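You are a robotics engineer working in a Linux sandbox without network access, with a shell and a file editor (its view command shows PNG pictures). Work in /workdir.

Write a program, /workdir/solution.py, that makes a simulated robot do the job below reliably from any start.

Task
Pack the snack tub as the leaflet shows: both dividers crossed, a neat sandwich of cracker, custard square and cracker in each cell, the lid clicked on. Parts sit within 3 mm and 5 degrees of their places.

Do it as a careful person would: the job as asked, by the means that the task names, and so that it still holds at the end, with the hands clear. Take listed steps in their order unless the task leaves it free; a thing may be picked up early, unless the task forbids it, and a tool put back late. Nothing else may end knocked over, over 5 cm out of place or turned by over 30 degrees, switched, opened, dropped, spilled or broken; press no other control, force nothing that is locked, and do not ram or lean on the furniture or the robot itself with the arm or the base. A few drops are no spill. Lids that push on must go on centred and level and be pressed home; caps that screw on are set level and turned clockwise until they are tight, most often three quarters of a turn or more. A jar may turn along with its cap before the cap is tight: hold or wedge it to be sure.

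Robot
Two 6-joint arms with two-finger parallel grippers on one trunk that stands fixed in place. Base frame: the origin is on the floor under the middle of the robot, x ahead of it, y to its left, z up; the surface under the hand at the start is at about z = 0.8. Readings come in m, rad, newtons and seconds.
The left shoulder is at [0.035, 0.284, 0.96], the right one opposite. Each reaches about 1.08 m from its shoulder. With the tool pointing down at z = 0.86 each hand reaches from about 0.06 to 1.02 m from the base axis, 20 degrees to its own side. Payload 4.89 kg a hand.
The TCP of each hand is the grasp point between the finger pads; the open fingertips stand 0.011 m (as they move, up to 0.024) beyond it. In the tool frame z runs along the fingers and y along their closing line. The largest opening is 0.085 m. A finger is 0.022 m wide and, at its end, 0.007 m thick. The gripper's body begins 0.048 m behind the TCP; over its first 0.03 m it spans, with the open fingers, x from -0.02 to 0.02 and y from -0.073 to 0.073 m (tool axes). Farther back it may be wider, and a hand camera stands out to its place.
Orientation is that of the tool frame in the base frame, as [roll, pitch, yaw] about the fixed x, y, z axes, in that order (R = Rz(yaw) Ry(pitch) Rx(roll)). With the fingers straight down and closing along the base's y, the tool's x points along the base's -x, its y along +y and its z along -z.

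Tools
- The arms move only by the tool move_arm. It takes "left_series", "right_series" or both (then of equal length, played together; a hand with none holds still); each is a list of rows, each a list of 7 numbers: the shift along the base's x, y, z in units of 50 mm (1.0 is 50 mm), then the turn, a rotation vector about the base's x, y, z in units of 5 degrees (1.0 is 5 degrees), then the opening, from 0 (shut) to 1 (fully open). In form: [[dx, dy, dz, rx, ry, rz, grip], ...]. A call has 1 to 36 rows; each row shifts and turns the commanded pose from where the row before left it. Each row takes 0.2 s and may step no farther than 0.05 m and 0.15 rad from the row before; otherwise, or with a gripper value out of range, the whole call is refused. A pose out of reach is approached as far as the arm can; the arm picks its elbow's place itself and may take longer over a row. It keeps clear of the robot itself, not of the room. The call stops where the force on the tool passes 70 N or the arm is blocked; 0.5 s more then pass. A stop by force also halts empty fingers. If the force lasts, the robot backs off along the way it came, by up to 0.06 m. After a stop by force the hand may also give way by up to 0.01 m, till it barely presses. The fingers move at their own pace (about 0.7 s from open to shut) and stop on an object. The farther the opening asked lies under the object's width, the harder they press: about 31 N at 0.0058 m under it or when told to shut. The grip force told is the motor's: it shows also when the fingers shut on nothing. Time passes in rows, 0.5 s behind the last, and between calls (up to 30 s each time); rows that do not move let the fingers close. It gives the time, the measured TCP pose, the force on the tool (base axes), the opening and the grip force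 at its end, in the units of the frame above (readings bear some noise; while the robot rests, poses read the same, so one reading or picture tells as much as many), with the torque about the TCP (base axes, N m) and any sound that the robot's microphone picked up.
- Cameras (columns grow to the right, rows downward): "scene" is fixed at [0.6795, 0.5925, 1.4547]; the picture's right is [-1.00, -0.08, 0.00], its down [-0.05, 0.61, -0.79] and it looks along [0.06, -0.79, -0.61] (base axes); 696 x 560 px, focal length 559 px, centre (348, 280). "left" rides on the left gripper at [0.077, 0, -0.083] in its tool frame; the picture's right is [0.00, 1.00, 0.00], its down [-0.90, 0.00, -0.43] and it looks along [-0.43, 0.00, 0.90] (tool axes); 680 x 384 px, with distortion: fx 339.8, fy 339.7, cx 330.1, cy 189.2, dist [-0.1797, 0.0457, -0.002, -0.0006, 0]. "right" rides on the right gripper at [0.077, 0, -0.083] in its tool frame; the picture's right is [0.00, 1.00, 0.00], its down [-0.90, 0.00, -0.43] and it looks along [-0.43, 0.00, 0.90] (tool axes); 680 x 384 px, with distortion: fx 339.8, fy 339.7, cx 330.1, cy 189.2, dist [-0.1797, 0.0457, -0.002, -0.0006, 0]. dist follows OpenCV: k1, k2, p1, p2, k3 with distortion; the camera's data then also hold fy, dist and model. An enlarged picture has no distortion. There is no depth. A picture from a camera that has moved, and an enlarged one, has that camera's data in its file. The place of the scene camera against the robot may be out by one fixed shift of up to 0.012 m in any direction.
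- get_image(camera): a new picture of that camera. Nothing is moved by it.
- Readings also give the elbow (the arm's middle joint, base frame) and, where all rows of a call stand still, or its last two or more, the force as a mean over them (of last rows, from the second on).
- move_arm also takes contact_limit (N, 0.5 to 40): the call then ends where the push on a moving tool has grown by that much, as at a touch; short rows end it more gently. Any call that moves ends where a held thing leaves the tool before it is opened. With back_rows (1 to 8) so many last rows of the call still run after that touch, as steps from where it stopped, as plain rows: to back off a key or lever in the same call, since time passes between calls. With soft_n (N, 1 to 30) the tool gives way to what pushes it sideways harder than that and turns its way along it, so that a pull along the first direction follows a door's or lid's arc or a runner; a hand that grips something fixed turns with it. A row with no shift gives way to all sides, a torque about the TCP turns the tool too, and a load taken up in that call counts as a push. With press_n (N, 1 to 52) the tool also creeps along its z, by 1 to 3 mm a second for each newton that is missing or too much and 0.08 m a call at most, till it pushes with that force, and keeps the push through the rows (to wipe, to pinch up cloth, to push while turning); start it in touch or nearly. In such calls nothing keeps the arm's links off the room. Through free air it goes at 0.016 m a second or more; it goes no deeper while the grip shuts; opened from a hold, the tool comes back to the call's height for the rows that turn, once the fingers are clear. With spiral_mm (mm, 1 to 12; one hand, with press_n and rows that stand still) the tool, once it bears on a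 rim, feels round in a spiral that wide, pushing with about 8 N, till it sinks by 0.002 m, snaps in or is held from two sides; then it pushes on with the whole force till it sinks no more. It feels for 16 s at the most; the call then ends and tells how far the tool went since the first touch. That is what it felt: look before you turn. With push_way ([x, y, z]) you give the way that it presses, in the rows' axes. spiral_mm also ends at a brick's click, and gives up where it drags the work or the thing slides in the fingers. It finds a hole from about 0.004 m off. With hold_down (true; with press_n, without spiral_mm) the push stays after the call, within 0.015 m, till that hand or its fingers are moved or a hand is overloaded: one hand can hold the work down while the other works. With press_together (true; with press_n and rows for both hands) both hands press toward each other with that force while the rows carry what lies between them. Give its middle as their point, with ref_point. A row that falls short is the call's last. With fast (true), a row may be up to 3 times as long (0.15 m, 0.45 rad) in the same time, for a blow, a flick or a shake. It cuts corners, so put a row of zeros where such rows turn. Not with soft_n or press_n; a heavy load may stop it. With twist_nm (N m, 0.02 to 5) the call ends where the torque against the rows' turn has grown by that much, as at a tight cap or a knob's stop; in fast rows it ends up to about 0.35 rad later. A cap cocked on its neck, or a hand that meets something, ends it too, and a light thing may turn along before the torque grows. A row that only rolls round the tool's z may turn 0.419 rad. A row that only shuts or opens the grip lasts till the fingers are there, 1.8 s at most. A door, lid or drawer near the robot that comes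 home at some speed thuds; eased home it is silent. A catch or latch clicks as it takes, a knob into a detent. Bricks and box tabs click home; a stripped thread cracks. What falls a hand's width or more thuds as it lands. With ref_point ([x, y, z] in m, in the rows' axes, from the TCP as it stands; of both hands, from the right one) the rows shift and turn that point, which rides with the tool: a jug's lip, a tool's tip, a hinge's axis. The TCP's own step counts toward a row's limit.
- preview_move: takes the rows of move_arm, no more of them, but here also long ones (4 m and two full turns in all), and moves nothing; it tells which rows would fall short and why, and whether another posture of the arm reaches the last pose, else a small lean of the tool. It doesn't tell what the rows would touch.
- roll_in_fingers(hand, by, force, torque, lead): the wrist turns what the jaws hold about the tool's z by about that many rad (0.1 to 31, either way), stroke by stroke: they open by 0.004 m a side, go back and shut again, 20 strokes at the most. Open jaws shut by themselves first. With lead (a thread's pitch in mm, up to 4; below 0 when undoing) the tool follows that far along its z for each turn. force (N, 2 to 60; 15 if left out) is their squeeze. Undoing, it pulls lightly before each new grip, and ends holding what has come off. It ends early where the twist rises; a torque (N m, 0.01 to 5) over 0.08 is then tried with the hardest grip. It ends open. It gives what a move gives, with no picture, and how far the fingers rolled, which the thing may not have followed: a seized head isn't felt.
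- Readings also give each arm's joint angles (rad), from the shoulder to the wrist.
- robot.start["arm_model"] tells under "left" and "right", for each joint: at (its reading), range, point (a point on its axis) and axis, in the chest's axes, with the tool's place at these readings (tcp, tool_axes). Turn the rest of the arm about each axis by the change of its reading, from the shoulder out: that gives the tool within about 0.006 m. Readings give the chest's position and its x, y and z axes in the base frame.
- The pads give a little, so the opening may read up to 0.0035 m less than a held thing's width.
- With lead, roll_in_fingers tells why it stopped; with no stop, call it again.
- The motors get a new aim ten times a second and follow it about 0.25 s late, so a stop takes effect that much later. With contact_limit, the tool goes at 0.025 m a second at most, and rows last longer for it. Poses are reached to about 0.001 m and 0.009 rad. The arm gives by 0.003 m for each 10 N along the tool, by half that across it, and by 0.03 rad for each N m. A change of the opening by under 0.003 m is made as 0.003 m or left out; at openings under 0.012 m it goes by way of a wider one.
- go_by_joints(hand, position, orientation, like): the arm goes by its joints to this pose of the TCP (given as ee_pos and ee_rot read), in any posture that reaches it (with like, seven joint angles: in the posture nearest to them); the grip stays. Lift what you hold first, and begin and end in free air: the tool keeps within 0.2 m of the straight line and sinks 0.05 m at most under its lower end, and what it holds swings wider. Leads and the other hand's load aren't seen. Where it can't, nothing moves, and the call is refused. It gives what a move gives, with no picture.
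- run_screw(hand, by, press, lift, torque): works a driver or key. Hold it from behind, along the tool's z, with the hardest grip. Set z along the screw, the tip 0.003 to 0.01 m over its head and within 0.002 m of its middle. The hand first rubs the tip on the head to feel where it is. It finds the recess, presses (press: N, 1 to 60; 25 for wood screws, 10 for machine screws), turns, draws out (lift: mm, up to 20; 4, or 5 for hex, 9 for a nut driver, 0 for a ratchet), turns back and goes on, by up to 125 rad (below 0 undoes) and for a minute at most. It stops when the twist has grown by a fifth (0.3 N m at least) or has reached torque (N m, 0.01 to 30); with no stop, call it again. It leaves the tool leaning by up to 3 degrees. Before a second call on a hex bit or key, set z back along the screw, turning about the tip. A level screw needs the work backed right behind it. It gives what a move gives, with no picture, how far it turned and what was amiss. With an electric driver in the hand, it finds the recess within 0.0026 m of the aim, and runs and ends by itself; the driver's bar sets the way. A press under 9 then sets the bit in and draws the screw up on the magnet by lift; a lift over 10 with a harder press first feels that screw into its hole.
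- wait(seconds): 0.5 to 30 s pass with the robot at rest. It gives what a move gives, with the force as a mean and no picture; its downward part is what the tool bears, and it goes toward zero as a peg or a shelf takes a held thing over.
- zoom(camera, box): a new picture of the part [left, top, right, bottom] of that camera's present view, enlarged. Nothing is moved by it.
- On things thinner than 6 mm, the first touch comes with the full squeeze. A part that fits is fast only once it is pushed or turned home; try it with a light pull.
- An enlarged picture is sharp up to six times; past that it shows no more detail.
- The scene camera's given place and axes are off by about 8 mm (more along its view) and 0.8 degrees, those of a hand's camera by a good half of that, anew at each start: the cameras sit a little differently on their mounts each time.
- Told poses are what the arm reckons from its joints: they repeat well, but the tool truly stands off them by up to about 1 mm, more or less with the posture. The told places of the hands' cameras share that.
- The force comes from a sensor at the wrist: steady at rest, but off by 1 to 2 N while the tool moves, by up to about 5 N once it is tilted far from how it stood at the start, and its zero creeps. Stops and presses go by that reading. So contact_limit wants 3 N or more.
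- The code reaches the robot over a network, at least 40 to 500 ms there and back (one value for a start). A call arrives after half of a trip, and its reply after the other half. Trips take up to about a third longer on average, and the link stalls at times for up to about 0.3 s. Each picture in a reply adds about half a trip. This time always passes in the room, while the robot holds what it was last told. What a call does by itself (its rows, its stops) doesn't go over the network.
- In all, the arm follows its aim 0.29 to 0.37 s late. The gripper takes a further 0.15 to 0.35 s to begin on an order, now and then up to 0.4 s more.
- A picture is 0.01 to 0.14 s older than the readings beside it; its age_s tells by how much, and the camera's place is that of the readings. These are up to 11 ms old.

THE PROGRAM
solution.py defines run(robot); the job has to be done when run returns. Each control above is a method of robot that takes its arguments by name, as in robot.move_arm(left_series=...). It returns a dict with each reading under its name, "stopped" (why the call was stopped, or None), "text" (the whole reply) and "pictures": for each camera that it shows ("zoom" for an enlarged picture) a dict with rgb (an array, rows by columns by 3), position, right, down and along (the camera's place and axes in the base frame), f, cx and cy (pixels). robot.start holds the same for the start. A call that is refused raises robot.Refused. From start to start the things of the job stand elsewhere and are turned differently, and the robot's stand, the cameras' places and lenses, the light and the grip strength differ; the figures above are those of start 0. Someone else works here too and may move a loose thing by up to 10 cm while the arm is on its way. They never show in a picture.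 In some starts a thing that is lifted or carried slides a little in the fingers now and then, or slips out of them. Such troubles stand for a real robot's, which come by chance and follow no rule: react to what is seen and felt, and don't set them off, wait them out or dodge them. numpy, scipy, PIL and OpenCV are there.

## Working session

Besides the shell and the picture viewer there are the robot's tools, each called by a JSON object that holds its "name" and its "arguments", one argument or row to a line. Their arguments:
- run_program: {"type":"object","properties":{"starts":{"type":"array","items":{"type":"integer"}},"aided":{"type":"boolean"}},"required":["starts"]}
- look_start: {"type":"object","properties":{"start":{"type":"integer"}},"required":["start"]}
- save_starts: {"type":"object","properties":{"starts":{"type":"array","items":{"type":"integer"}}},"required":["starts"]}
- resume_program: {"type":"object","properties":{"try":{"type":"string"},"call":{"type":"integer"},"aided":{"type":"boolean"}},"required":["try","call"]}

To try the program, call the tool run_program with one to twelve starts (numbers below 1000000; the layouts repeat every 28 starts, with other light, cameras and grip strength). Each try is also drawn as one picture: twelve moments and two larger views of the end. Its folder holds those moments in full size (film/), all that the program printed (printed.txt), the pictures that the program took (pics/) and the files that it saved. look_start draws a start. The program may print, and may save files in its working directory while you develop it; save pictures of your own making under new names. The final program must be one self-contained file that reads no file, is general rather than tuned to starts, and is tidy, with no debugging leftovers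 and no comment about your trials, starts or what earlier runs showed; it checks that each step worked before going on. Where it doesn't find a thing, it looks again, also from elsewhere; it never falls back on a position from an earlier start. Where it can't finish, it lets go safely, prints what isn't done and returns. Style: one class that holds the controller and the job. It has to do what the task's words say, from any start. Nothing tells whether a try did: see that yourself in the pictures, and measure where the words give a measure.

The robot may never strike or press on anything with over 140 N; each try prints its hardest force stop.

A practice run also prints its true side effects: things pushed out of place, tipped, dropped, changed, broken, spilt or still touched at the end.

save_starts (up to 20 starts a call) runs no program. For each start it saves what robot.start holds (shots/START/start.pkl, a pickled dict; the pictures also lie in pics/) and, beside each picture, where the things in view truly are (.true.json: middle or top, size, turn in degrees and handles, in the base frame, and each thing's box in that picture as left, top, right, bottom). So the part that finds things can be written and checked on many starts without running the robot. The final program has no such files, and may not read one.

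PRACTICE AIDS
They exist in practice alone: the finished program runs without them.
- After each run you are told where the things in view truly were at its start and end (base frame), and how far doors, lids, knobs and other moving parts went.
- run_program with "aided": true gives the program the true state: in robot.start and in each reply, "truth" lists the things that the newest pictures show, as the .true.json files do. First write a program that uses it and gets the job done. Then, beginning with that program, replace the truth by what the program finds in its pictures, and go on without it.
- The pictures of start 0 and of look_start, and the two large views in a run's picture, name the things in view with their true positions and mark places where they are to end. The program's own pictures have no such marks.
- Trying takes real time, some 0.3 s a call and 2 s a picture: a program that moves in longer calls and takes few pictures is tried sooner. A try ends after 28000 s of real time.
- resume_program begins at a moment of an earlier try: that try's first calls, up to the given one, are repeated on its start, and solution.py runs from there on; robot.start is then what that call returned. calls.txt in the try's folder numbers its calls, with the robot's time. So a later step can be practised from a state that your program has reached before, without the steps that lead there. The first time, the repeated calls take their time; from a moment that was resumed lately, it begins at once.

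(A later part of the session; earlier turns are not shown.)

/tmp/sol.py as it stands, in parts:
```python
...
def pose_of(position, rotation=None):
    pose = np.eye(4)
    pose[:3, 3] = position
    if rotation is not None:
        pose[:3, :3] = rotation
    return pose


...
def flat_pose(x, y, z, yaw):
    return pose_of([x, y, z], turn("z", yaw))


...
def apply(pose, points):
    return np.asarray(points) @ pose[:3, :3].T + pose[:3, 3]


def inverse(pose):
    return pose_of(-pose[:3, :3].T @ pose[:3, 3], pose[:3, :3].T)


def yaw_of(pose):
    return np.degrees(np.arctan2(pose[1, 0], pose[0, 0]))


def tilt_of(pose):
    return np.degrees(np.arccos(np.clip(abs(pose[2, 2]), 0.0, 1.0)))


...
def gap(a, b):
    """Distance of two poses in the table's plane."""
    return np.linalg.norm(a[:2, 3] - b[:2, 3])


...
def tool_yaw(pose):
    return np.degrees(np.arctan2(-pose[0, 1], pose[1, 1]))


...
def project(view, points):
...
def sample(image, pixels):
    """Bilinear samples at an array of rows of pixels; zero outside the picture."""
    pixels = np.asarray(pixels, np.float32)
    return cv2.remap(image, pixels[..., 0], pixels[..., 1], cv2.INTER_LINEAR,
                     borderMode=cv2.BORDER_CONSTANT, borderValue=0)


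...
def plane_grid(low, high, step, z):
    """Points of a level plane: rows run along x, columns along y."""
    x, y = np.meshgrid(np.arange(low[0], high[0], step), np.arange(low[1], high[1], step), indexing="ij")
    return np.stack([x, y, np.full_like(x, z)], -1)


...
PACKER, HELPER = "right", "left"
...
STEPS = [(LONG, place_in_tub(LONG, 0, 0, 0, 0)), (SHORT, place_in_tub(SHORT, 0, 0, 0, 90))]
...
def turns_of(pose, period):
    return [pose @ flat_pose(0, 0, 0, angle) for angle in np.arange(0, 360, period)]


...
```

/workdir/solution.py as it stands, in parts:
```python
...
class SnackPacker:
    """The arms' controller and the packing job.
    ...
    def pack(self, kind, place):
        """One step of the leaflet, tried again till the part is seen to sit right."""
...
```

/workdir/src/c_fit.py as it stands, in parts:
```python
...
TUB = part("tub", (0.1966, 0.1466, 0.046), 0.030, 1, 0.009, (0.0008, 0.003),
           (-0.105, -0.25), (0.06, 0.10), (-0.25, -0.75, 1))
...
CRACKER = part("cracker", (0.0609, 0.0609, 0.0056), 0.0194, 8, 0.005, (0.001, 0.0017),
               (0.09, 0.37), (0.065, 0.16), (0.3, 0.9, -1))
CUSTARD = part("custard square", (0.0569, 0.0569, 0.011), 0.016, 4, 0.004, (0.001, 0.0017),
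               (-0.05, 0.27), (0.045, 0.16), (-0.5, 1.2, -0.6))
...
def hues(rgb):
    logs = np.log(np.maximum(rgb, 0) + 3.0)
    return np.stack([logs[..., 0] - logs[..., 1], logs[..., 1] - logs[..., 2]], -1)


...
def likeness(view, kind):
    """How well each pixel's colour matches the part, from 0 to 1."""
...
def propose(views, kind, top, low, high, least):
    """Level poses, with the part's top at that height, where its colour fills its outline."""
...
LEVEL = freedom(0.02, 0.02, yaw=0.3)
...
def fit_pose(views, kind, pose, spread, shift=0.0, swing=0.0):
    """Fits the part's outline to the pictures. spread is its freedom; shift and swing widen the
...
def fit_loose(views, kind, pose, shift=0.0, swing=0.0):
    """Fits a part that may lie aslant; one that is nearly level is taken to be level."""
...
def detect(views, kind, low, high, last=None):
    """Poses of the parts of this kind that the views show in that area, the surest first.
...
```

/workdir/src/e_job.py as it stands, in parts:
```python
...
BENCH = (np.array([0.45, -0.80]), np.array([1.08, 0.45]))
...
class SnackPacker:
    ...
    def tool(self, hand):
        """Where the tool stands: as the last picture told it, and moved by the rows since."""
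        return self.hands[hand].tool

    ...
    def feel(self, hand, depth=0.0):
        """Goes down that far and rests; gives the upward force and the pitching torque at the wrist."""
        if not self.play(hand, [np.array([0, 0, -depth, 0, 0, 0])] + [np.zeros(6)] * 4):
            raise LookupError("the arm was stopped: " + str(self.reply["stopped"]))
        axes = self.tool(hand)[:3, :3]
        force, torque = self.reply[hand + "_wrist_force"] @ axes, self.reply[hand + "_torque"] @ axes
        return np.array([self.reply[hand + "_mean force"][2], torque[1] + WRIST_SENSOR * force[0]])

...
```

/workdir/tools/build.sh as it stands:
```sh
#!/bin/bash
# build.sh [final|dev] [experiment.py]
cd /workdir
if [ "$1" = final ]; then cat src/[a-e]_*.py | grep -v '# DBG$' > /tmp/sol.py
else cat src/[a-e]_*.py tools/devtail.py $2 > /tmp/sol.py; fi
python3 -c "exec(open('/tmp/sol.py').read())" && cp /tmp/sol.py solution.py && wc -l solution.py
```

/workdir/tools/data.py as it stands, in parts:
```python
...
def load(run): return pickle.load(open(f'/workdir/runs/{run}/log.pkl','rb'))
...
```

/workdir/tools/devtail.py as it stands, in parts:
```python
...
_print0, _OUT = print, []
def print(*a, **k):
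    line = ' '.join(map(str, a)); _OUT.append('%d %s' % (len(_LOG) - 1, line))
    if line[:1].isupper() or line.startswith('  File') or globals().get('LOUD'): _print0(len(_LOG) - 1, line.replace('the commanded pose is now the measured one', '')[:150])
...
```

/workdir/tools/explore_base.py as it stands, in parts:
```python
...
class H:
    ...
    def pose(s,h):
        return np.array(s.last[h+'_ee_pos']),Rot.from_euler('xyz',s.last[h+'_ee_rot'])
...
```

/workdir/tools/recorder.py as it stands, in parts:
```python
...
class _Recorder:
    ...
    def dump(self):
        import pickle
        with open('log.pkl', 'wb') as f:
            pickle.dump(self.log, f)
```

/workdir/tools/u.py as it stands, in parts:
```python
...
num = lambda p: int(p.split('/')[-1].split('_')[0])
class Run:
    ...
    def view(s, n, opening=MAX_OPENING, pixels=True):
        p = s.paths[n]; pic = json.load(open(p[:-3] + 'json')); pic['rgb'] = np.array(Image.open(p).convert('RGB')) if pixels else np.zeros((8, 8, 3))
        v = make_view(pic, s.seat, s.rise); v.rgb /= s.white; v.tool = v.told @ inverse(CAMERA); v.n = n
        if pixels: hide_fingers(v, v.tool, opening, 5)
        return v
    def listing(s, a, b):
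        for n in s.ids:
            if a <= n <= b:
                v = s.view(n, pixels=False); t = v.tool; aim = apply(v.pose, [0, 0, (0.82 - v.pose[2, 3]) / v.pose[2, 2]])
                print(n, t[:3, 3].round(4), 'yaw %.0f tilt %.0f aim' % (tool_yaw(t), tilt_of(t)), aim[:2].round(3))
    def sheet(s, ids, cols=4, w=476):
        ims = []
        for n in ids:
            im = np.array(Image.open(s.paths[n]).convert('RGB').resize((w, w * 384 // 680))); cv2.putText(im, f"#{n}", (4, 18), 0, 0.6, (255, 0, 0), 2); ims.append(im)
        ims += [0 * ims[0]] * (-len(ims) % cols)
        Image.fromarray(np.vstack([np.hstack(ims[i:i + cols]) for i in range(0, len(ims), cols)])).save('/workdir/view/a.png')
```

```bash
cd /workdir/tools; python3 - <<'EOF'
exec(open('u.py').read())
r = Run('053_start62'); r.sheet([497, 500, 535, 537, 539, 543], 3, 600)
tub = flat_pose(0.8503, -0.0955, 0.823, 104.7)
for pair in ((497, 500), (531, 533), (571, 573), (535, 537)):
    V = [r.view(n) for n in pair]; t = fit_pose(V, TUB, tub, LEVEL, 0.005, 2); 
    for v in V: v.screens = [(k, t.pose @ pl) for k, pl in STEPS[:2]]
    goal = min((t.pose @ pl for _, pl in STEPS[2:6]), key=lambda g: gap(g, pose_of([0.873, -0.04, 0])))
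    print(pair, 'tub', t.pose[:2, 3].round(4), round(yaw_of(t.pose), 1), round(t.support, 2))
    for sc, p in propose(V, CRACKER, CRACKER.top, goal[:2, 3] - 0.05, goal[:2, 3] + 0.05, 0.1):
        f = fit_loose(V, CRACKER, p, 0.004, 5); off = inverse(goal) @ f.pose
        print('   score %.2f' % sc, ((inverse(goal) @ p)[:3, 3] * 1e3).round(1), '->', (off[:3, 3] * 1e3).round(1), 'tilt %.1f sup %.2f str %.2f seen %.2f' % (tilt_of(off), f.support, f.strength, f.seen))
    f = fit_loose(V, CRACKER, goal, 0.004, 5); off = inverse(goal) @ f.pose
    print('   from goal', (off[:3, 3] * 1e3).round(1), 'tilt %.1f sup %.2f str %.2f seen %.2f' % (tilt_of(off), f.support, f.strength, f.seen))
    print('   likeness', [round(float(sample(likeness(v, CRACKER), project(v, apply(goal, plane_grid((-.025, -.025), (.025, .025), .003, 0.003)))).mean()), 2) for v in V])
EOF
```

```text
(497, 500) tub [ 0.8507 -0.096 ] 104.6 1.0
   score 0.37 [ 7.7  1.2 10.2] -> [ 0.9 -0.4 -0.5] tilt 0.0 sup 1.00 str 0.99 seen 0.76
   from goal [ 0.9 -0.4 -0.6] tilt 0.0 sup 1.00 str 0.99 seen 0.76
   likeness [0.48, 0.49]
(531, 533) tub [ 0.8507 -0.0959] 104.7 1.0
   score 0.36 [ 7.7  1.2 10.2] -> [ 0.9 -0.4 -0.9] tilt 0.0 sup 1.00 str 0.99 seen 0.82
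   from goal [ 0.9 -0.4 -0.9] tilt 0.0 sup 1.00 str 0.99 seen 0.82
   likeness [0.47, 0.47]
(571, 573) tub [ 0.851  -0.0961] 104.6 1.0
   score 0.38 [ 6.3  3.7 10.2] -> [0.1 0.4 0.6] tilt 0.0 sup 0.99 str 0.98 seen 0.88
   from goal [0.1 0.4 0.6] tilt 0.0 sup 0.99 str 0.98 seen 0.88
   likeness [0.5, 0.53]
(535, 537) tub [ 0.8504 -0.0958] 104.7 1.0
   score 0.37 [ 7.7  1.2 10.2] -> [ 0.9  0.1 -0.3] tilt 0.0 sup 1.00 str 0.99 seen 0.88
   from goal [ 0.9  0.1 -0.3] tilt 0.0 sup 1.00 str 0.99 seen 0.88
   likeness [0.49, 0.5]
```

View /workdir/view/a.png

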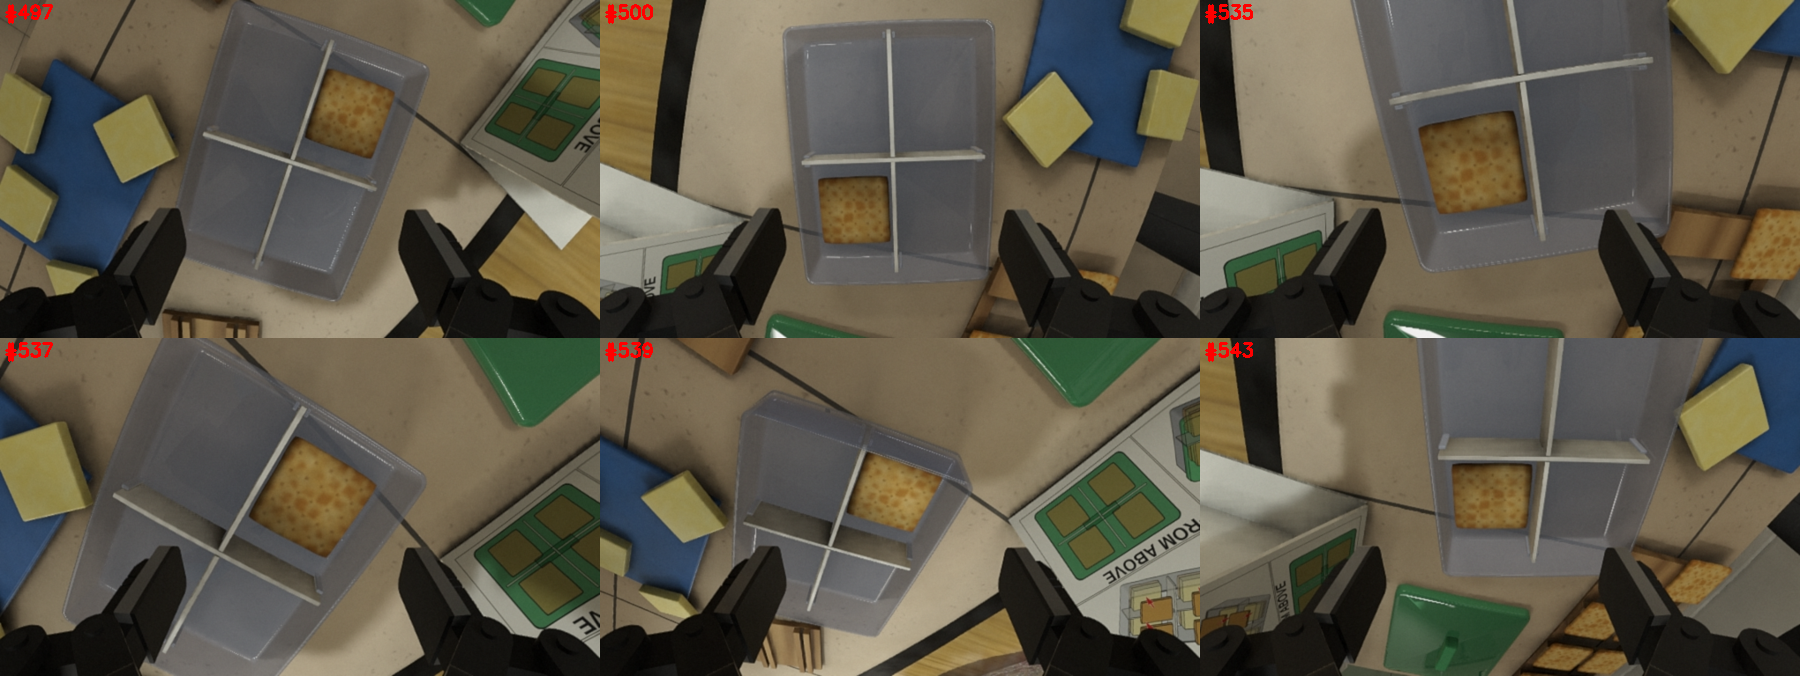

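```bash
cd /workdir/tools; cat > t_checks.py <<'EOF'
"""collect the check views of the unaided runs, with what lies at each place"""
exec(open('u.py').read())
from multiprocessing import Pool
TUBS = {'052_start59': (.907, -.133, -89), '052_start61': (.896, -.24, -86), '052_start64': (.845, -.096, -80), '052_start67': (.848, -.248, -82), '052_start68': (.884, -.198, 97),
        '052_start69': (.901, -.272, -88), '052_start70': (.857, -.228, 166), '052_start71': (.881, -.138, -91), '052_start72': (.861, -.203, -91), '052_start73': (.876, -.185, -87),
        '053_start56': (.893, -.204, 91), '053_start57': (.798, -.016, -92), '053_start58': (.89, -.089, -81), '053_start60': (.855, -.124, -90), '053_start62': (.85, -.095, -75),
        '053_start63': (.899, -.182, -88), '053_start65': (.833, -.233, -88), '053_start66': (.867, -.166, -93), '053_start74': (.881, -.228, -87), '053_start101': (.884, -.177, -77)}
def one(name):
    x, y, yaw = TUBS[name]; r = Run(name); ids = r.ids
    tub = max(turns_of(flat_pose(x, y, 0.823, yaw), 180), key=lambda p: p[0, 1])
    aims = [apply(r.view(n, pixels=False).pose, [0, 0, 0.24]) for n in ids]
    pairs = [i for i in range(len(ids) - 1) if abs(aims[i][2] - 0.823) < 0.006 and np.linalg.norm(aims[i] - aims[i + 1]) < 0.02 and np.linalg.norm(aims[i][:2] - [x, y]) < 0.02
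             and abs(tool_yaw(r.view(ids[i], pixels=False).tool) - tool_yaw(r.view(ids[i + 1], pixels=False).tool)) > 30]
    out, k, used = [], 2, -5
    for i in pairs:
        if i <= used + 1 or k > 13: continue
        used = i; V = [r.view(n) for n in ids[i:i + 2]]; fit = fit_pose(V, TUB, tub, LEVEL, 0.006, 2)
        if fit.support < 0.5: continue
        for v in V: v.screens = [(kd, fit.pose @ pl) for kd, pl in STEPS[:2]]
        kind, place = STEPS[k]; goal = fit.pose @ place
        f = fit_loose(V, kind, goal, 0.004, 5); off = inverse(goal) @ f.pose
        top = apply(goal, plane_grid((-.026, -.026), (.026, .026), .002, kind.size[2] / 2))
        H = np.concatenate([sample(hues(cv2.GaussianBlur(v.rgb, (0, 0), 1.0)), project(v, top)).reshape(-1, 2) for v in V])
        there = f.support > 0.7 and abs(off[2, 3]) < 0.003 and (np.median(H[:, 0]) > 0.025) == (kind is CRACKER)
        score = max([sc for sc, p in propose(V, kind, kind.top, goal[:2, 3] - 0.03, goal[:2, 3] + 0.03, 0.05)] + [0])
        out.append(dict(run=name, ids=ids[i:i + 2], tub=fit.pose, k=k, there=there, off=off, support=f.support, strength=f.strength, score=score, H=np.percentile(H, [10, 50, 90], axis=0)))
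        k += there
    return out
if __name__ == '__main__':
    with Pool(2) as p: R = p.map(one, TUBS, 1)
    pickle.dump(R, open('/tmp/checks.pkl', 'wb'))
    for rows in R:
        T = [q for q in rows if q['there']]; C = [q for q in T if STEPS[q['k']][0] is CRACKER]; U = [q for q in T if STEPS[q['k']][0] is CUSTARD]
        print(rows[0]['run'][4:], 'n', len(T), 'max %.1f mm' % max(np.linalg.norm(q['off'][:2, 3]) * 1e3 for q in T), '| crk score %.2f' % min(q['score'] for q in C), min(C, key=lambda q: q['score'])['H'].T.round(2).tolist(),
              '| cus %.2f' % min(q['score'] for q in U) if U else '', min(U, key=lambda q: q['score'])['H'].T.round(2).tolist() if U else '', '| str %.2f' % min(q['strength'] for q in T))
EOF
time python3 t_checks.py
```

```text
start59 n 12 max 2.6 mm | crk score 0.60 [[0.08, 0.11, 0.16], [0.31, 0.37, 0.47]] | cus 0.59 [[-0.07, -0.05, -0.03], [-0.11, 0.2, 0.3]] | str 0.75Traceback (most recent call last):
  File "/workdir/tools/t_checks.py", line 34, in <module>
    print(rows[0]['run'][4:], 'n', len(T), 'max %.1f mm' % max(np.linalg.norm(q['off'][:2, 3]) * 1e3 for q in T), '| crk score %.2f' % min(q['score'] for q in C), min(C, key=lambda q: q['score'])['H'].T.round(2).tolist(),
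          ~~~~^^^
IndexError: list index out of range

real	0m42.140s
user	1m17.195s
sys	0m1.805s
```

```bash
cd /workdir/tools; sed -i 's/apply(r.view(n, pixels=False).pose, \[0, 0, 0.24\])/apply(r.view(n, pixels=False).told, [0, 0, 0.24])/' t_checks.py; python3 t_checks.py
```

```text
start59 n 12 max 2.6 mm | crk score 0.60 [[0.08, 0.11, 0.16], [0.31, 0.37, 0.47]] | cus 0.59 [[-0.07, -0.05, -0.03], [-0.11, 0.2, 0.3]] | str 0.75
start61 n 12 max 0.9 mm | crk score 0.54 [[0.09, 0.12, 0.17], [0.34, 0.41, 0.49]] | cus 0.86 [[-0.06, -0.04, -0.03], [0.24, 0.29, 0.36]] | str 0.73
start64 n 12 max 1.5 mm | crk score 0.49 [[0.09, 0.12, 0.18], [0.36, 0.43, 0.52]] | cus 0.87 [[-0.05, -0.04, -0.03], [0.24, 0.29, 0.35]] | str 0.69
start67 n 12 max 0.8 mm | crk score 0.57 [[0.09, 0.12, 0.17], [0.34, 0.41, 0.5]] | cus 0.83 [[-0.06, -0.05, -0.02], [0.19, 0.26, 0.35]] | str 0.71
start68 n 12 max 1.2 mm | crk score 0.51 [[0.09, 0.12, 0.18], [0.36, 0.42, 0.51]] | cus 0.87 [[-0.05, -0.04, -0.03], [0.25, 0.3, 0.35]] | str 0.70
start69 n 12 max 1.3 mm | crk score 0.57 [[0.07, 0.11, 0.17], [0.31, 0.4, 0.51]] | cus 0.86 [[-0.06, -0.04, -0.02], [0.22, 0.28, 0.35]] | str 0.72
start70 n 12 max 1.5 mm | crk score 0.53 [[0.06, 0.11, 0.18], [0.29, 0.4, 0.51]] | cus 0.83 [[-0.07, -0.05, -0.03], [0.18, 0.25, 0.34]] | str 0.70
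start71 n 12 max 2.0 mm | crk score 0.53 [[0.09, 0.12, 0.17], [0.35, 0.43, 0.53]] | cus 0.91 [[-0.05, -0.04, -0.04], [0.22, 0.27, 0.31]] | str 0.70
start72 n 12 max 1.4 mm | crk score 0.54 [[0.09, 0.12, 0.17], [0.35, 0.41, 0.48]] | cus 0.87 [[-0.07, -0.05, -0.03], [0.2, 0.27, 0.35]] | str 0.69
start73 n 12 max 1.2 mm | crk score 0.55 [[0.09, 0.12, 0.17], [0.35, 0.41, 0.49]] | cus 0.86 [[-0.05, -0.04, -0.03], [0.25, 0.29, 0.33]] | str 0.69
start56 n 12 max 3.5 mm | crk score 0.60 [[0.07, 0.1, 0.16], [0.31, 0.38, 0.49]] | cus 0.89 [[-0.05, -0.04, -0.04], [0.22, 0.25, 0.29]] | str 0.74
start57 n 12 max 1.0 mm | crk score 0.50 [[0.1, 0.13, 0.18], [0.37, 0.43, 0.52]] | cus 0.82 [[-0.05, -0.04, -0.02], [0.23, 0.3, 0.37]] | str 0.69
start58 n 12 max 2.8 mm | crk score 0.46 [[0.09, 0.12, 0.18], [0.36, 0.43, 0.52]] | cus 0.57 [[-0.07, -0.04, -0.03], [-0.05, 0.23, 0.34]] | str 0.74
start60 n 12 max 1.9 mm | crk score 0.47 [[0.1, 0.13, 0.19], [0.38, 0.45, 0.54]] | cus 0.86 [[-0.05, -0.04, -0.03], [0.25, 0.31, 0.36]] | str 0.69
start62 n 1 max 1.0 mm | crk score 0.37 [[0.11, 0.15, 0.21], [0.39, 0.46, 0.54]]   | str 0.99
start63 n 12 max 1.8 mm | crk score 0.54 [[0.09, 0.12, 0.18], [0.35, 0.42, 0.5]] | cus 0.88 [[-0.05, -0.04, -0.04], [0.22, 0.27, 0.32]] | str 0.77
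start65 n 12 max 2.2 mm | crk score 0.50 [[0.09, 0.13, 0.19], [0.36, 0.42, 0.51]] | cus 0.87 [[-0.06, -0.04, -0.04], [0.24, 0.3, 0.35]] | str 0.70
start66 n 12 max 1.0 mm | crk score 0.57 [[0.04, 0.09, 0.14], [0.24, 0.36, 0.48]] | cus 0.83 [[-0.07, -0.06, -0.03], [0.18, 0.24, 0.32]] | str 0.68
start74 n 12 max 1.5 mm | crk score 0.59 [[0.08, 0.11, 0.16], [0.34, 0.41, 0.51]] | cus 0.87 [[-0.07, -0.05, -0.04], [0.21, 0.27, 0.33]] | str 0.70
start101 n 10 max 1.3 mm | crk score 0.55 [[0.08, 0.11, 0.17], [0.34, 0.41, 0.51]] | cus 0.87 [[-0.06, -0.05, -0.03], [0.22, 0.27, 0.33]] | str 0.63
```

```bash
cd /workdir/tools; cat > t_hue.py <<'EOF'
"""colour scores of true and false crackers, on the rack and in the tub, for several colour models"""
exec(open('u.py').read())
from multiprocessing import Pool
R = pickle.load(open('/tmp/checks.pkl', 'rb'))
MODELS = [((0.09, 0.37), (0.065, 0.16)), ((0.10, 0.39), (0.075, 0.16)), ((0.11, 0.40), (0.08, 0.16)), ((0.11, 0.42), (0.085, 0.17)), ((0.12, 0.43), (0.09, 0.18))]
def one(rows):
    name = rows[0]['run']; r = Run(name); i = next(j for j, n in enumerate(r.ids) if j > 10 and abs(r.view(n, pixels=False).tool[2, 3] - 1.08) < 0.01)
    survey, first = [r.view(n) for n in r.ids[i:i + 4]], [r.view(n) for n in r.ids[:2]]
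    for v in first: v.pose = v.told
    truth = detect(survey, CRACKER, *BENCH)[:8]
    near = lambda p, d=0.015: any(gap(p, t) < d for t in truth)
    out = []
    for hue, spread in MODELS:
        K = SimpleNamespace(**{**vars(CRACKER), 'hue': np.array(hue), 'spread': np.array(spread), 'name': str(hue), 'count': 12})
        P = [(s, p) for s, p in propose(survey, K, K.top, *BENCH, 0.1) if p[0, 3] < 1.05]
        F = propose(first, K, K.top, *BENCH, 0.1)
        floor, top, wrong = [], [], [0]
        for q in rows:
            if not q['there']: continue
            V = [r.view(n) for n in q['ids']]; goal = q['tub'] @ STEPS[q['k']][1]
            for v in V: v.screens = [(kd, q['tub'] @ pl) for kd, pl in STEPS[:2]]
            sc = max([sc for sc, p in propose(V, K, K.top, goal[:2, 3] - 0.02, goal[:2, 3] + 0.02, 0.01)] + [0])
            (floor if q['k'] < 6 else wrong if q['k'] < 10 else top).append(sc)
        out.append([min(s for s, p in P if near(p)), max([s for s, p in P if not near(p)] + [0]), sum(s > 0.5 and near(p, 0.03) for s, p in F), max([s for s, p in F if not near(p, 0.03)] + [0]), min(floor), min(top + [1]), max(wrong), len(truth)])
    return out
with Pool(2) as p: A = np.array(p.map(one, R, 1))
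for j, m in enumerate(MODELS):
    a = A[:, j]; print(m, 'rack min %.2f false max %.2f | first n min %d false %.2f | floor min %.2f top min %.2f on custard %.2f' % (a[:, 0].min(), a[:, 1].max(), a[:, 2].min(), a[:, 3].max(), a[:, 4].min(), a[:, 5].min(), a[:, 6].max()))
print(A[:, 0, 7]); print(A[:, 0, 0].round(2)); print(A[:, 2, 0].round(2)); print(A[:, 0, 1].round(2)); print(A[:, 2, 1].round(2))
EOF
time python3 t_hue.py
```

```text
((0.09, 0.37), (0.065, 0.16)) rack min 0.48 false max 0.43 | first n min 8 false 0.58 | floor min 0.37 top min 0.59 on custard 0.06
((0.1, 0.39), (0.075, 0.16)) rack min 0.60 false max 0.42 | first n min 8 false 0.56 | floor min 0.50 top min 0.62 on custard 0.06
((0.11, 0.4), (0.08, 0.16)) rack min 0.66 false max 0.43 | first n min 8 false 0.54 | floor min 0.56 top min 0.59 on custard 0.06
((0.11, 0.42), (0.085, 0.17)) rack min 0.70 false max 0.80 | first n min 8 false 0.51 | floor min 0.55 top min 0.59 on custard 0.06
((0.12, 0.43), (0.09, 0.18)) rack min 0.66 false max 0.79 | first n min 8 false 0.50 | floor min 0.55 top min 0.57 on custard 0.06
[8. 8. 8. 8. 8. 8. 8. 8. 8. 8. 8. 8. 8. 8. 8. 8. 8. 8. 8. 8.]
[0.73 0.61 0.65 0.61 0.63 0.62 0.64 0.69 0.56 0.68 0.72 0.54 0.62 0.58
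 0.48 0.68 0.61 0.67 0.66 0.69]
[0.73 0.75 0.75 0.73 0.75 0.75 0.74 0.75 0.71 0.76 0.74 0.7  0.74 0.72
 0.66 0.77 0.72 0.75 0.74 0.76]
[0.28 0.13 0.   0.41 0.18 0.18 0.43 0.27 0.   0.29 0.   0.43 0.24 0.
 0.   0.22 0.41 0.   0.   0.29]
[0.32 0.24 0.   0.39 0.23 0.27 0.34 0.21 0.   0.35 0.   0.42 0.27 0.
 0.   0.17 0.43 0.   0.   0.34]
real	2m30.638s
user	4m40.132s
sys	0m11.389s
```

```bash
cd /workdir/tools; python3 - <<'EOF'
exec(open('u.py').read())
R = pickle.load(open('/tmp/checks.pkl', 'rb'))
for rows in R:
    for q in rows:
        if q['there'] and np.linalg.norm(q['off'][:2, 3]) > 0.002: print(q['run'], q['ids'], 'step', q['k'], (q['off'][:3, 3] * 1e3).round(1))
print('59'); Run('052_start59').listing(744, 800)
r = Run('053_start58'); left = sorted(num(p) for p in glob.glob(r.dir + '*_left.png')); print('58', left[14:]); 
a = [n for n in r.ids if n < left[14]][-12]; r.listing(a, left[14])
EOF
```

```text
052_start59 [718, 720] step 9 [2.5 0.7 0.4]
053_start56 [461, 463] step 2 [3.5 0.2 0.4]
053_start58 [1402, 1404] step 12 [-2.8 -0.  -0.2]
053_start65 [539, 541] step 4 [-2.  -0.9  0.4]
59
744 [ 0.5993 -0.4499  1.0803] yaw 30 tilt 0 aim [ 0.68  -0.408]
747 [ 0.8981 -0.1577  0.9559] yaw 68 tilt 1 aim [ 0.911 -0.133]
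749 [ 0.8858 -0.1187  0.9575] yaw -31 tilt 0 aim [ 0.91  -0.137]
751 [ 0.8858 -0.1186  0.9564] yaw -31 tilt 0 aim [ 0.909 -0.136]
753 [ 0.8984 -0.1559  0.957 ] yaw 69 tilt 0 aim [ 0.912 -0.129]
755 [ 0.8741 -0.1631  0.9018] yaw 96 tilt 15 aim [ 0.879 -0.18 ]
757 [ 0.8842 -0.1962  0.9018] yaw -64 tilt 15 aim [ 0.874 -0.182]
759 [ 0.8761 -0.1808  0.8655] yaw 2 tilt 0 aim [ 0.862 -0.184]
761 [ 0.8761 -0.1809  0.8438] yaw 2 tilt 0 aim [ 0.852 -0.184]
770 [ 0.8763 -0.1805  0.8451] yaw 2 tilt 0 aim [ 0.853 -0.184]
772 [ 0.8731 -0.1811  0.8733] yaw 2 tilt 0 aim [ 0.863 -0.184]
790 [ 0.8845 -0.1185  0.9574] yaw -31 tilt 0 aim [ 0.909 -0.137]
792 [ 0.8986 -0.1565  0.9561] yaw 69 tilt 0 aim [ 0.912 -0.13 ]
794 [0.7529 0.132  0.9041] yaw 117 tilt 15 aim [0.763 0.118]
796 [0.7719 0.0996 0.9035] yaw -42 tilt 15 aim [0.757 0.109]
798 [0.7518 0.1146 0.8679] yaw 2 tilt 10 aim [0.746 0.112]
800 [0.7565 0.1142 0.8418] yaw 2 tilt 10 aim [0.733 0.111]
58 [776, 778, 1417, 1419, 1518, 1520, 1522, 1524, 1531, 1533]
258 [ 0.9032 -0.2955  0.9583] yaw -71 tilt 15 aim [ 0.906 -0.285]
260 [ 0.9006 -0.2785  0.9602] yaw 88 tilt 15 aim [ 0.893 -0.286]
263 [ 0.8995 -0.2786  0.9592] yaw 89 tilt 15 aim [ 0.892 -0.287]
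265 [ 0.901  -0.2965  0.9589] yaw -71 tilt 15 aim [ 0.903 -0.286]
267 [ 0.9046 -0.2684  0.883 ] yaw -106 tilt 0 aim [ 0.913 -0.263]
269 [ 0.9045 -0.2684  0.8685] yaw -106 tilt 0 aim [ 0.915 -0.256]
277 [ 0.9046 -0.2685  0.8621] yaw -106 tilt 0 aim [ 0.916 -0.253]
323 [ 0.8588 -0.093   0.8911] yaw 8 tilt 0 aim [ 0.854 -0.087]
325 [ 0.8706 -0.0924  0.8897] yaw 8 tilt 0 aim [ 0.865 -0.087]
327 [ 0.8719 -0.092   0.8897] yaw 8 tilt 0 aim [ 0.866 -0.086]
329 [ 0.8706 -0.0917  0.8896] yaw 8 tilt 0 aim [ 0.865 -0.086]
540 [ 0.8945 -0.3048  0.9059] yaw 74 tilt 0 aim [ 0.889 -0.3  ]
```

```bash
cd /workdir/tools; python3 - <<'EOF'
exec(open('u.py').read())
r = Run('053_start58'); r.listing(540, 900)
later = [n for n in r.ids if n > 776 and abs(r.view(n, pixels=False).tool[0, 3] - 0.871) < 0.004 and 0.86 < r.view(n, pixels=False).tool[2, 3] < 0.895][:3]
r.sheet([269, 277, 329, 540, later[-1]] , 3, 560)
EOF
sed -n '305,345p' ../runs/053_start58/calls.txt | tr '\n' ';' | cut -c1-600
```

```text
540 [ 0.8945 -0.3048  0.9059] yaw 74 tilt 0 aim [ 0.889 -0.3  ]
781 [ 0.6196 -0.0995  1.0802] yaw 30 tilt 1 aim [ 0.69  -0.048]
783 [ 0.8189 -0.1193  1.0805] yaw 30 tilt 12 aim [ 0.952 -0.036]
785 [ 0.82   -0.4507  1.0792] yaw 30 tilt 12 aim [ 0.952 -0.368]
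787 [ 0.6    -0.4491  1.0804] yaw 30 tilt 1 aim [ 0.67  -0.402]
789 [ 0.8831 -0.1145  0.9563] yaw 71 tilt 0 aim [ 0.886 -0.086]
791 [ 0.868  -0.0769  0.957 ] yaw -28 tilt 0 aim [ 0.895 -0.084]
793 [ 0.8679 -0.0768  0.957 ] yaw -28 tilt 0 aim [ 0.896 -0.085]
795 [ 0.8833 -0.1139  0.9566] yaw 71 tilt 0 aim [ 0.886 -0.085]
797 [ 0.899  -0.2785  0.9589] yaw 89 tilt 15 aim [ 0.892 -0.286]
799 [ 0.9011 -0.2967  0.9588] yaw -71 tilt 15 aim [ 0.904 -0.286]
801 [ 0.9015 -0.2978  0.9589] yaw -71 tilt 15 aim [ 0.904 -0.287]
803 [ 0.8998 -0.2798  0.9588] yaw 89 tilt 15 aim [ 0.892 -0.288]
806 [ 0.9039 -0.2687  0.8848] yaw -105 tilt 0 aim [ 0.912 -0.263]
808 [ 0.9038 -0.2697  0.8689] yaw -105 tilt 0 aim [ 0.914 -0.257]
815 [ 0.9047 -0.2701  0.8616] yaw -105 tilt 0 aim [ 0.916 -0.254]
862 [ 0.8582 -0.0943  0.89  ] yaw 9 tilt 0 aim [ 0.853 -0.089]
864 [ 0.8856 -0.0908  0.8882] yaw 8 tilt 0 aim [ 0.879 -0.085]
866 [ 0.8719 -0.093   0.8882] yaw 8 tilt 0 aim [ 0.866 -0.087]
305 640.4 s move_arm;306 642.4 s move_arm;307 644.4 s move_arm;308 646.5 s move_arm;309 648.5 s move_arm;310 650.6 s move_arm;311 652.7 s move_arm;312 654.7 s move_arm;313 656.8 s move_arm;314 658.9 s move_arm;315 660.9 s move_arm;316 662.9 s move_arm;317 665.0 s move_arm;318 667.0 s move_arm;319 669.1 s move_arm;320 671.2 s move_arm;321 673.3 s move_arm;322 675.3 s move_arm;323 677.5 s move_arm;324 679.6 s move_arm;325 681.6 s move_arm;326 683.7 s move_arm;327 685.7 s move_arm;328 687.8 s move_arm;329 689.8 s move_arm;330 692.3 s move_arm;331 694.3 s move_arm;332 696.4 s move_arm;333 698.5 s 
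```

View /workdir/view/a.png

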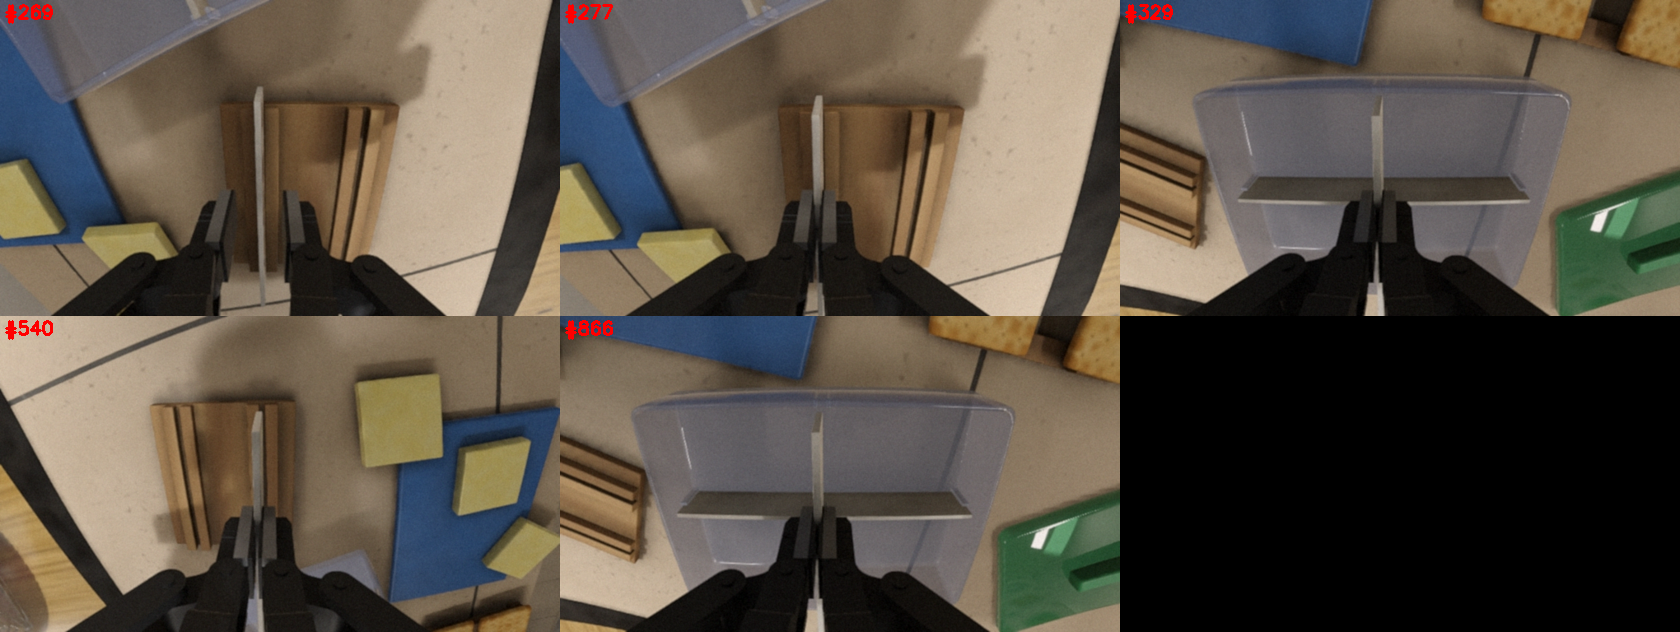

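```bash
cd /workdir/tools; cp ../solution.py final_v2.py; cat > /tmp/x.py <<'EOF'

def experiment(robot):
    job = SnackPacker(robot)
    for kind, place in STEPS[:2]:
        job.pack(kind, place); job.packed.append((kind, place))
EOF
./build.sh dev /tmp/x.py
```

```text
1973 solution.py
```

{"name": "run_program", "arguments": {
  "starts": [58],
  "aided": true
}}

```text
start 58: the program ran to its end; ended at 803 s after 386 calls; force stops 0; side effects: none; picture: runs/054_start58/film.png
truly, at the start (base frame, m): snack tub middle [0.941, -0.07, 0.823], turned -92.0 degrees; long divider middle [0.955, -0.303, 0.823], turned -105.0 degrees; short divider middle [0.901, -0.288, 0.823], turned -105.0 degrees; plain cracker middle [0.678, 0.25, 0.817], turned -88.0 degrees; plain cracker middle [0.748, 0.25, 0.817], turned -88.0 degrees; custard square middle [0.797, -0.31, 0.812], turned 83.0 degrees; plain cracker middle [0.678, 0.16, 0.817], turned -91.0 degrees; plain cracker middle [0.748, 0.16, 0.817], turned -92.0 degrees; custard square middle [0.725, -0.246, 0.813], turned 85.0 degrees; plain cracker middle [0.679, 0.07, 0.817], turned -90.0 degrees; plain cracker middle [0.749, 0.07, 0.817], turned -92.0 degrees; custard square middle [0.749, -0.412, 0.805], turned -86.0 degrees; plain cracker middle [0.679, -0.02, 0.817], turned -87.0 degrees; plain cracker middle [0.749, -0.02, 0.817], turned -89.0 degrees; custard square middle [0.679, -0.148, 0.813], turned -129.0 degrees; snack tub lid middle [0.931, 0.184, 0.814], turned -63.0 degrees
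truly, at the end (base frame, m): snack tub middle [0.892, -0.091, 0.823], turned -82.0 degrees; long divider middle [0.892, -0.091, 0.819], turned -82.0 degrees; short divider middle [0.893, -0.09, 0.819], turned 8.0 degrees; plain cracker middle [0.678, 0.25, 0.817], turned -88.0 degrees; plain cracker middle [0.748, 0.25, 0.817], turned -88.0 degrees; custard square middle [0.797, -0.31, 0.812], turned 83.0 degrees; plain cracker middle [0.678, 0.16, 0.817], turned -91.0 degrees; plain cracker middle [0.748, 0.16, 0.817], turned -92.0 degrees; custard square middle [0.725, -0.246, 0.813], turned 85.0 degrees; plain cracker middle [0.679, 0.07, 0.817], turned -90.0 degrees; plain cracker middle [0.749, 0.07, 0.817], turned -92.0 degrees; custard square middle [0.749, -0.412, 0.805], turned -86.0 degrees; plain cracker middle [0.679, -0.02, 0.817], turned -87.0 degrees; plain cracker middle [0.749, -0.02, 0.817], turned -89.0 degrees; custard square middle [0.679, -0.148, 0.813], turned -129.0 degrees; snack tub lid middle [0.931, 0.184, 0.814], turned -63.0 degrees
```

```bash
cd /workdir/tools; grep get_image ../runs/053_start58/calls.txt | awk '$1>200 && $1<760' | tr '\n' ';'; echo; awk '$1>=296 && $1<=520 {printf "%s:%.1f ", $1, $2-p; } {p=$2}' ../runs/053_start58/calls.txt | tr ' ' '\n' | awk -F: '$2>2.35 || $2<1.8' | tr '\n' ' '; cat > /tmp/x.py <<'EOF'

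def experiment(robot):
    job = SnackPacker(robot); job.hands[PACKER].opening = 0.0
    def truth():
        r = robot.get_image(camera="right")
        _print0([(t["name"][:5], t["centre"], t["yaw"], t["tilt"]) for t in r.get("truth") or [] if "divider" in t["name"] or t["name"] == "snack tub"])
    truth(); free = job.feel(PACKER); out = []
    for _ in range(50):
        f = job.feel(PACKER, 0.001) - free
        out.append("%.4f %.1f %.3f" % (job.reply["right_ee_pos"][2], *f))
        if f[0] > 7: break
    _print0(" | ".join(out[::4][:-2] + out[-8:])); truth()
EOF
./build.sh dev /tmp/x.py
```

```text
217 461.4 s get_image;219 466.5 s get_image;221 470.4 s get_image;223 477.1 s get_image;225 480.8 s get_image;227 487.5 s get_image;229 493.1 s get_image;231 495.6 s get_image;238 506.4 s get_image;281 596.3 s get_image;283 598.8 s get_image;285 600.9 s get_image;287 603.0 s get_image;488 1044.8 s get_image;716 1535.5 s get_image;718 1538.8 s get_image;721 1548.5 s get_image;723 1551.9 s get_image;725 1556.1 s get_image;727 1559.6 s get_image;729 1573.5 s get_image;731 1578.8 s get_image;733 1581.2 s get_image;735 1586.4 s get_image;737 1590.1 s get_image;739 1596.8 s get_image;741 1600.1 s get_image;743 1606.8 s get_image;745 1617.3 s get_image;747 1620.0 s get_image;754 1631.0 s get_image;
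297:2.5 330:2.5 337:3.0 344:2.8 351:2.4 358:2.5 365:4.8 372:4.6 379:3.8 386:3.9 393:2.4 400:2.8 407:4.3 414:5.7 422:2.8 429:3.8 436:3.8 443:3.8 450:2.4 465:2.6 472:2.5 478:2.5 485:2.5 486:3.3 487:3.7 488:0.3 1980 solution.py
```

{"name": "resume_program", "arguments": {
  "try": "053_start58",
  "call": 287,
  "aided": true
}}

```text
start 58: the program ran to its end; ended at 625 s after 12 calls; force stops 0; side effects: cs short is still touched; picture: runs/055_start58/film.png
truly, at the start (base frame, m): snack tub middle [0.941, -0.07, 0.823], turned -92.0 degrees; long divider middle [0.955, -0.303, 0.823], turned -105.0 degrees; short divider middle [0.901, -0.288, 0.823], turned -105.0 degrees; plain cracker middle [0.678, 0.25, 0.817], turned -88.0 degrees; plain cracker middle [0.748, 0.25, 0.817], turned -88.0 degrees; custard square middle [0.797, -0.31, 0.812], turned 83.0 degrees; plain cracker middle [0.678, 0.16, 0.817], turned -91.0 degrees; plain cracker middle [0.748, 0.16, 0.817], turned -92.0 degrees; custard square middle [0.725, -0.246, 0.813], turned 85.0 degrees; plain cracker middle [0.679, 0.07, 0.817], turned -90.0 degrees; plain cracker middle [0.749, 0.07, 0.817], turned -92.0 degrees; custard square middle [0.749, -0.412, 0.805], turned -86.0 degrees; plain cracker middle [0.679, -0.02, 0.817], turned -87.0 degrees; plain cracker middle [0.749, -0.02, 0.817], turned -89.0 degrees; custard square middle [0.679, -0.148, 0.813], turned -129.0 degrees; snack tub lid middle [0.931, 0.184, 0.814], turned -63.0 degrees
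truly, at the end (base frame, m): snack tub middle [0.891, -0.089, 0.823], turned -82.0 degrees; long divider middle [0.891, -0.088, 0.819], turned -82.0 degrees; short divider middle [0.89, -0.089, 0.859], turned 7.0 degrees; plain cracker middle [0.678, 0.25, 0.817], turned -88.0 degrees; plain cracker middle [0.748, 0.25, 0.817], turned -88.0 degrees; custard square middle [0.797, -0.31, 0.812], turned 83.0 degrees; plain cracker middle [0.678, 0.16, 0.817], turned -91.0 degrees; plain cracker middle [0.748, 0.16, 0.817], turned -92.0 degrees; custard square middle [0.725, -0.246, 0.813], turned 85.0 degrees; plain cracker middle [0.679, 0.07, 0.817], turned -90.0 degrees; plain cracker middle [0.749, 0.07, 0.817], turned -92.0 degrees; custard square middle [0.749, -0.412, 0.805], turned -86.0 degrees; plain cracker middle [0.679, -0.02, 0.817], turned -87.0 degrees; plain cracker middle [0.749, -0.02, 0.817], turned -89.0 degrees; custard square middle [0.679, -0.148, 0.813], turned -129.0 degrees; snack tub lid middle [0.931, 0.184, 0.814], turned -63.0 degrees
[('snack', [0.892, -0.088, 0.823], -82.0, 0), ('long ', [0.892, -0.088, 0.819], -82.0, 0), ('short', [0.891, -0.089, 0.864], 8.0, 0)]
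0.8882 0.0 -0.006 | 0.8874 0.1 -0.010 | 0.8862 0.2 -0.007 | 0.8850 0.4 -0.007 | 0.8847 2.2 -0.028 | 0.8846 4.5 0.025 | 0.8845 4.8 0.101 | 0.8847 6.5 0.095 | 0.8837 7.8 0.259
[('snack', [0.891, -0.089, 0.823], -82.0, 0), ('long ', [0.891, -0.088, 0.819], -82.0, 0), ('short', [0.89, -0.089, 0.859], 7.0, 2)]
```

```bash
cd /workdir/tools; cat > /tmp/x.py <<'EOF'

def experiment(robot):
    job = SnackPacker(robot); job.hands[PACKER].opening = 0.0
    def truth():
        r = robot.get_image(camera="right")
        _print0([(t["name"][:5], t["centre"], t["yaw"], t["tilt"]) for t in r.get("truth") or [] if "divider" in t["name"] or t["name"] == "snack tub"])
    def row():
        r = job.reply
        _print0(r["right_ee_pos"], r["right_ee_rot"], r["right_mean force"], r["right_torque"])
    truth(); job.feel(PACKER); row()
    robot.zoom(camera="right", box=[255, 85, 375, 175])
    for d in (-1, -1, -1, -1, 1, 1, 1, 1, 1, 1, 1):
        job.feel(PACKER, d * 0.001); row()
    truth()
EOF
./build.sh dev /tmp/x.py; awk '$1>=326 && $1<=331' ../runs/053_start58/calls.txt
```

```text
1982 solution.py
326 683.7 s move_arm
327 685.7 s move_arm
328 687.8 s move_arm
329 689.8 s move_arm
330 692.3 s move_arm
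331 694.3 s move_arm
```

{"name": "resume_program", "arguments": {
  "try": "053_start58",
  "call": 329,
  "aided": true
}}

```text
start 58: the program ran to its end; ended at 717 s after 15 calls; force stops 0; side effects: cs short is still touched; picture: runs/056_start58/film.png
truly, at the start (base frame, m): snack tub middle [0.941, -0.07, 0.823], turned -92.0 degrees; long divider middle [0.955, -0.303, 0.823], turned -105.0 degrees; short divider middle [0.901, -0.288, 0.823], turned -105.0 degrees; plain cracker middle [0.678, 0.25, 0.817], turned -88.0 degrees; plain cracker middle [0.748, 0.25, 0.817], turned -88.0 degrees; custard square middle [0.797, -0.31, 0.812], turned 83.0 degrees; plain cracker middle [0.678, 0.16, 0.817], turned -91.0 degrees; plain cracker middle [0.748, 0.16, 0.817], turned -92.0 degrees; custard square middle [0.725, -0.246, 0.813], turned 85.0 degrees; plain cracker middle [0.679, 0.07, 0.817], turned -90.0 degrees; plain cracker middle [0.749, 0.07, 0.817], turned -92.0 degrees; custard square middle [0.749, -0.412, 0.805], turned -86.0 degrees; plain cracker middle [0.679, -0.02, 0.817], turned -87.0 degrees; plain cracker middle [0.749, -0.02, 0.817], turned -89.0 degrees; custard square middle [0.679, -0.148, 0.813], turned -129.0 degrees; snack tub lid middle [0.931, 0.184, 0.814], turned -63.0 degrees
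truly, at the end (base frame, m): snack tub middle [0.891, -0.089, 0.823], turned -82.0 degrees; long divider middle [0.891, -0.088, 0.819], turned -82.0 degrees; short divider middle [0.891, -0.089, 0.837], turned 8.0 degrees; plain cracker middle [0.678, 0.25, 0.817], turned -88.0 degrees; plain cracker middle [0.748, 0.25, 0.817], turned -88.0 degrees; custard square middle [0.797, -0.31, 0.812], turned 83.0 degrees; plain cracker middle [0.678, 0.16, 0.817], turned -91.0 degrees; plain cracker middle [0.748, 0.16, 0.817], turned -92.0 degrees; custard square middle [0.725, -0.246, 0.813], turned 85.0 degrees; plain cracker middle [0.679, 0.07, 0.817], turned -90.0 degrees; plain cracker middle [0.749, 0.07, 0.817], turned -92.0 degrees; custard square middle [0.749, -0.412, 0.805], turned -86.0 degrees; plain cracker middle [0.679, -0.02, 0.817], turned -87.0 degrees; plain cracker middle [0.749, -0.02, 0.817], turned -89.0 degrees; custard square middle [0.679, -0.148, 0.813], turned -129.0 degrees; snack tub lid middle [0.931, 0.184, 0.814], turned -63.0 degrees
[('snack', [0.891, -0.089, 0.823], -82.0, 0), ('long ', [0.891, -0.088, 0.819], -82.0, 0), ('short', [0.892, -0.089, 0.841], 8.0, 0)]
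[0.8715, -0.0918, 0.865] [-3.14, 0.009, -3.009] [0.48, 0.82, 2.39] [-0.11, -0.1, 0.0]
[0.8716, -0.0918, 0.8653] [-3.14, 0.007, -3.009] [0.4, 0.77, 1.53] [-0.1, 0.0, 0.0]
[0.8708, -0.0917, 0.866] [-3.14, 0.005, -3.009] [0.64, 0.8, 0.86] [-0.14, 0.05, -0.01]
[0.8705, -0.0916, 0.8672] [-3.14, 0.005, -3.009] [0.62, 0.55, 0.88] [-0.07, 0.06, 0.0]
[0.8706, -0.0914, 0.8679] [-3.14, 0.005, -3.009] [0.79, 0.37, 0.82] [-0.08, 0.08, -0.01]
[0.8706, -0.0916, 0.8669] [-3.14, 0.005, -3.009] [0.72, 0.45, 0.9] [-0.11, 0.13, -0.01]
[0.8705, -0.0913, 0.866] [-3.14, 0.005, -3.009] [0.87, 0.53, 0.88] [-0.1, 0.14, -0.01]
[0.8708, -0.0915, 0.865] [-3.14, 0.005, -3.009] [0.77, 0.73, 0.98] [-0.1, 0.07, 0.0]
[0.8706, -0.0915, 0.8641] [-3.14, 0.005, -3.009] [0.58, 0.89, 1.15] [-0.13, 0.09, 0.01]
[0.8706, -0.0915, 0.8629] [-3.14, 0.005, -3.009] [0.7, 0.53, 1.19] [-0.08, 0.07, 0.0]
[0.8705, -0.0915, 0.8621] [-3.14, 0.005, -3.009] [0.79, 0.54, 1.32] [-0.07, 0.14, 0.0]
[0.8706, -0.0914, 0.8609] [-3.14, 0.005, -3.009] [0.54, 0.48, 1.31] [-0.11, 0.1, 0.0]
[('snack', [0.891, -0.089, 0.823], -82.0, 0), ('long ', [0.891, -0.088, 0.819], -82.0, 0), ('short', [0.891, -0.089, 0.837], 8.0, 0)]
```

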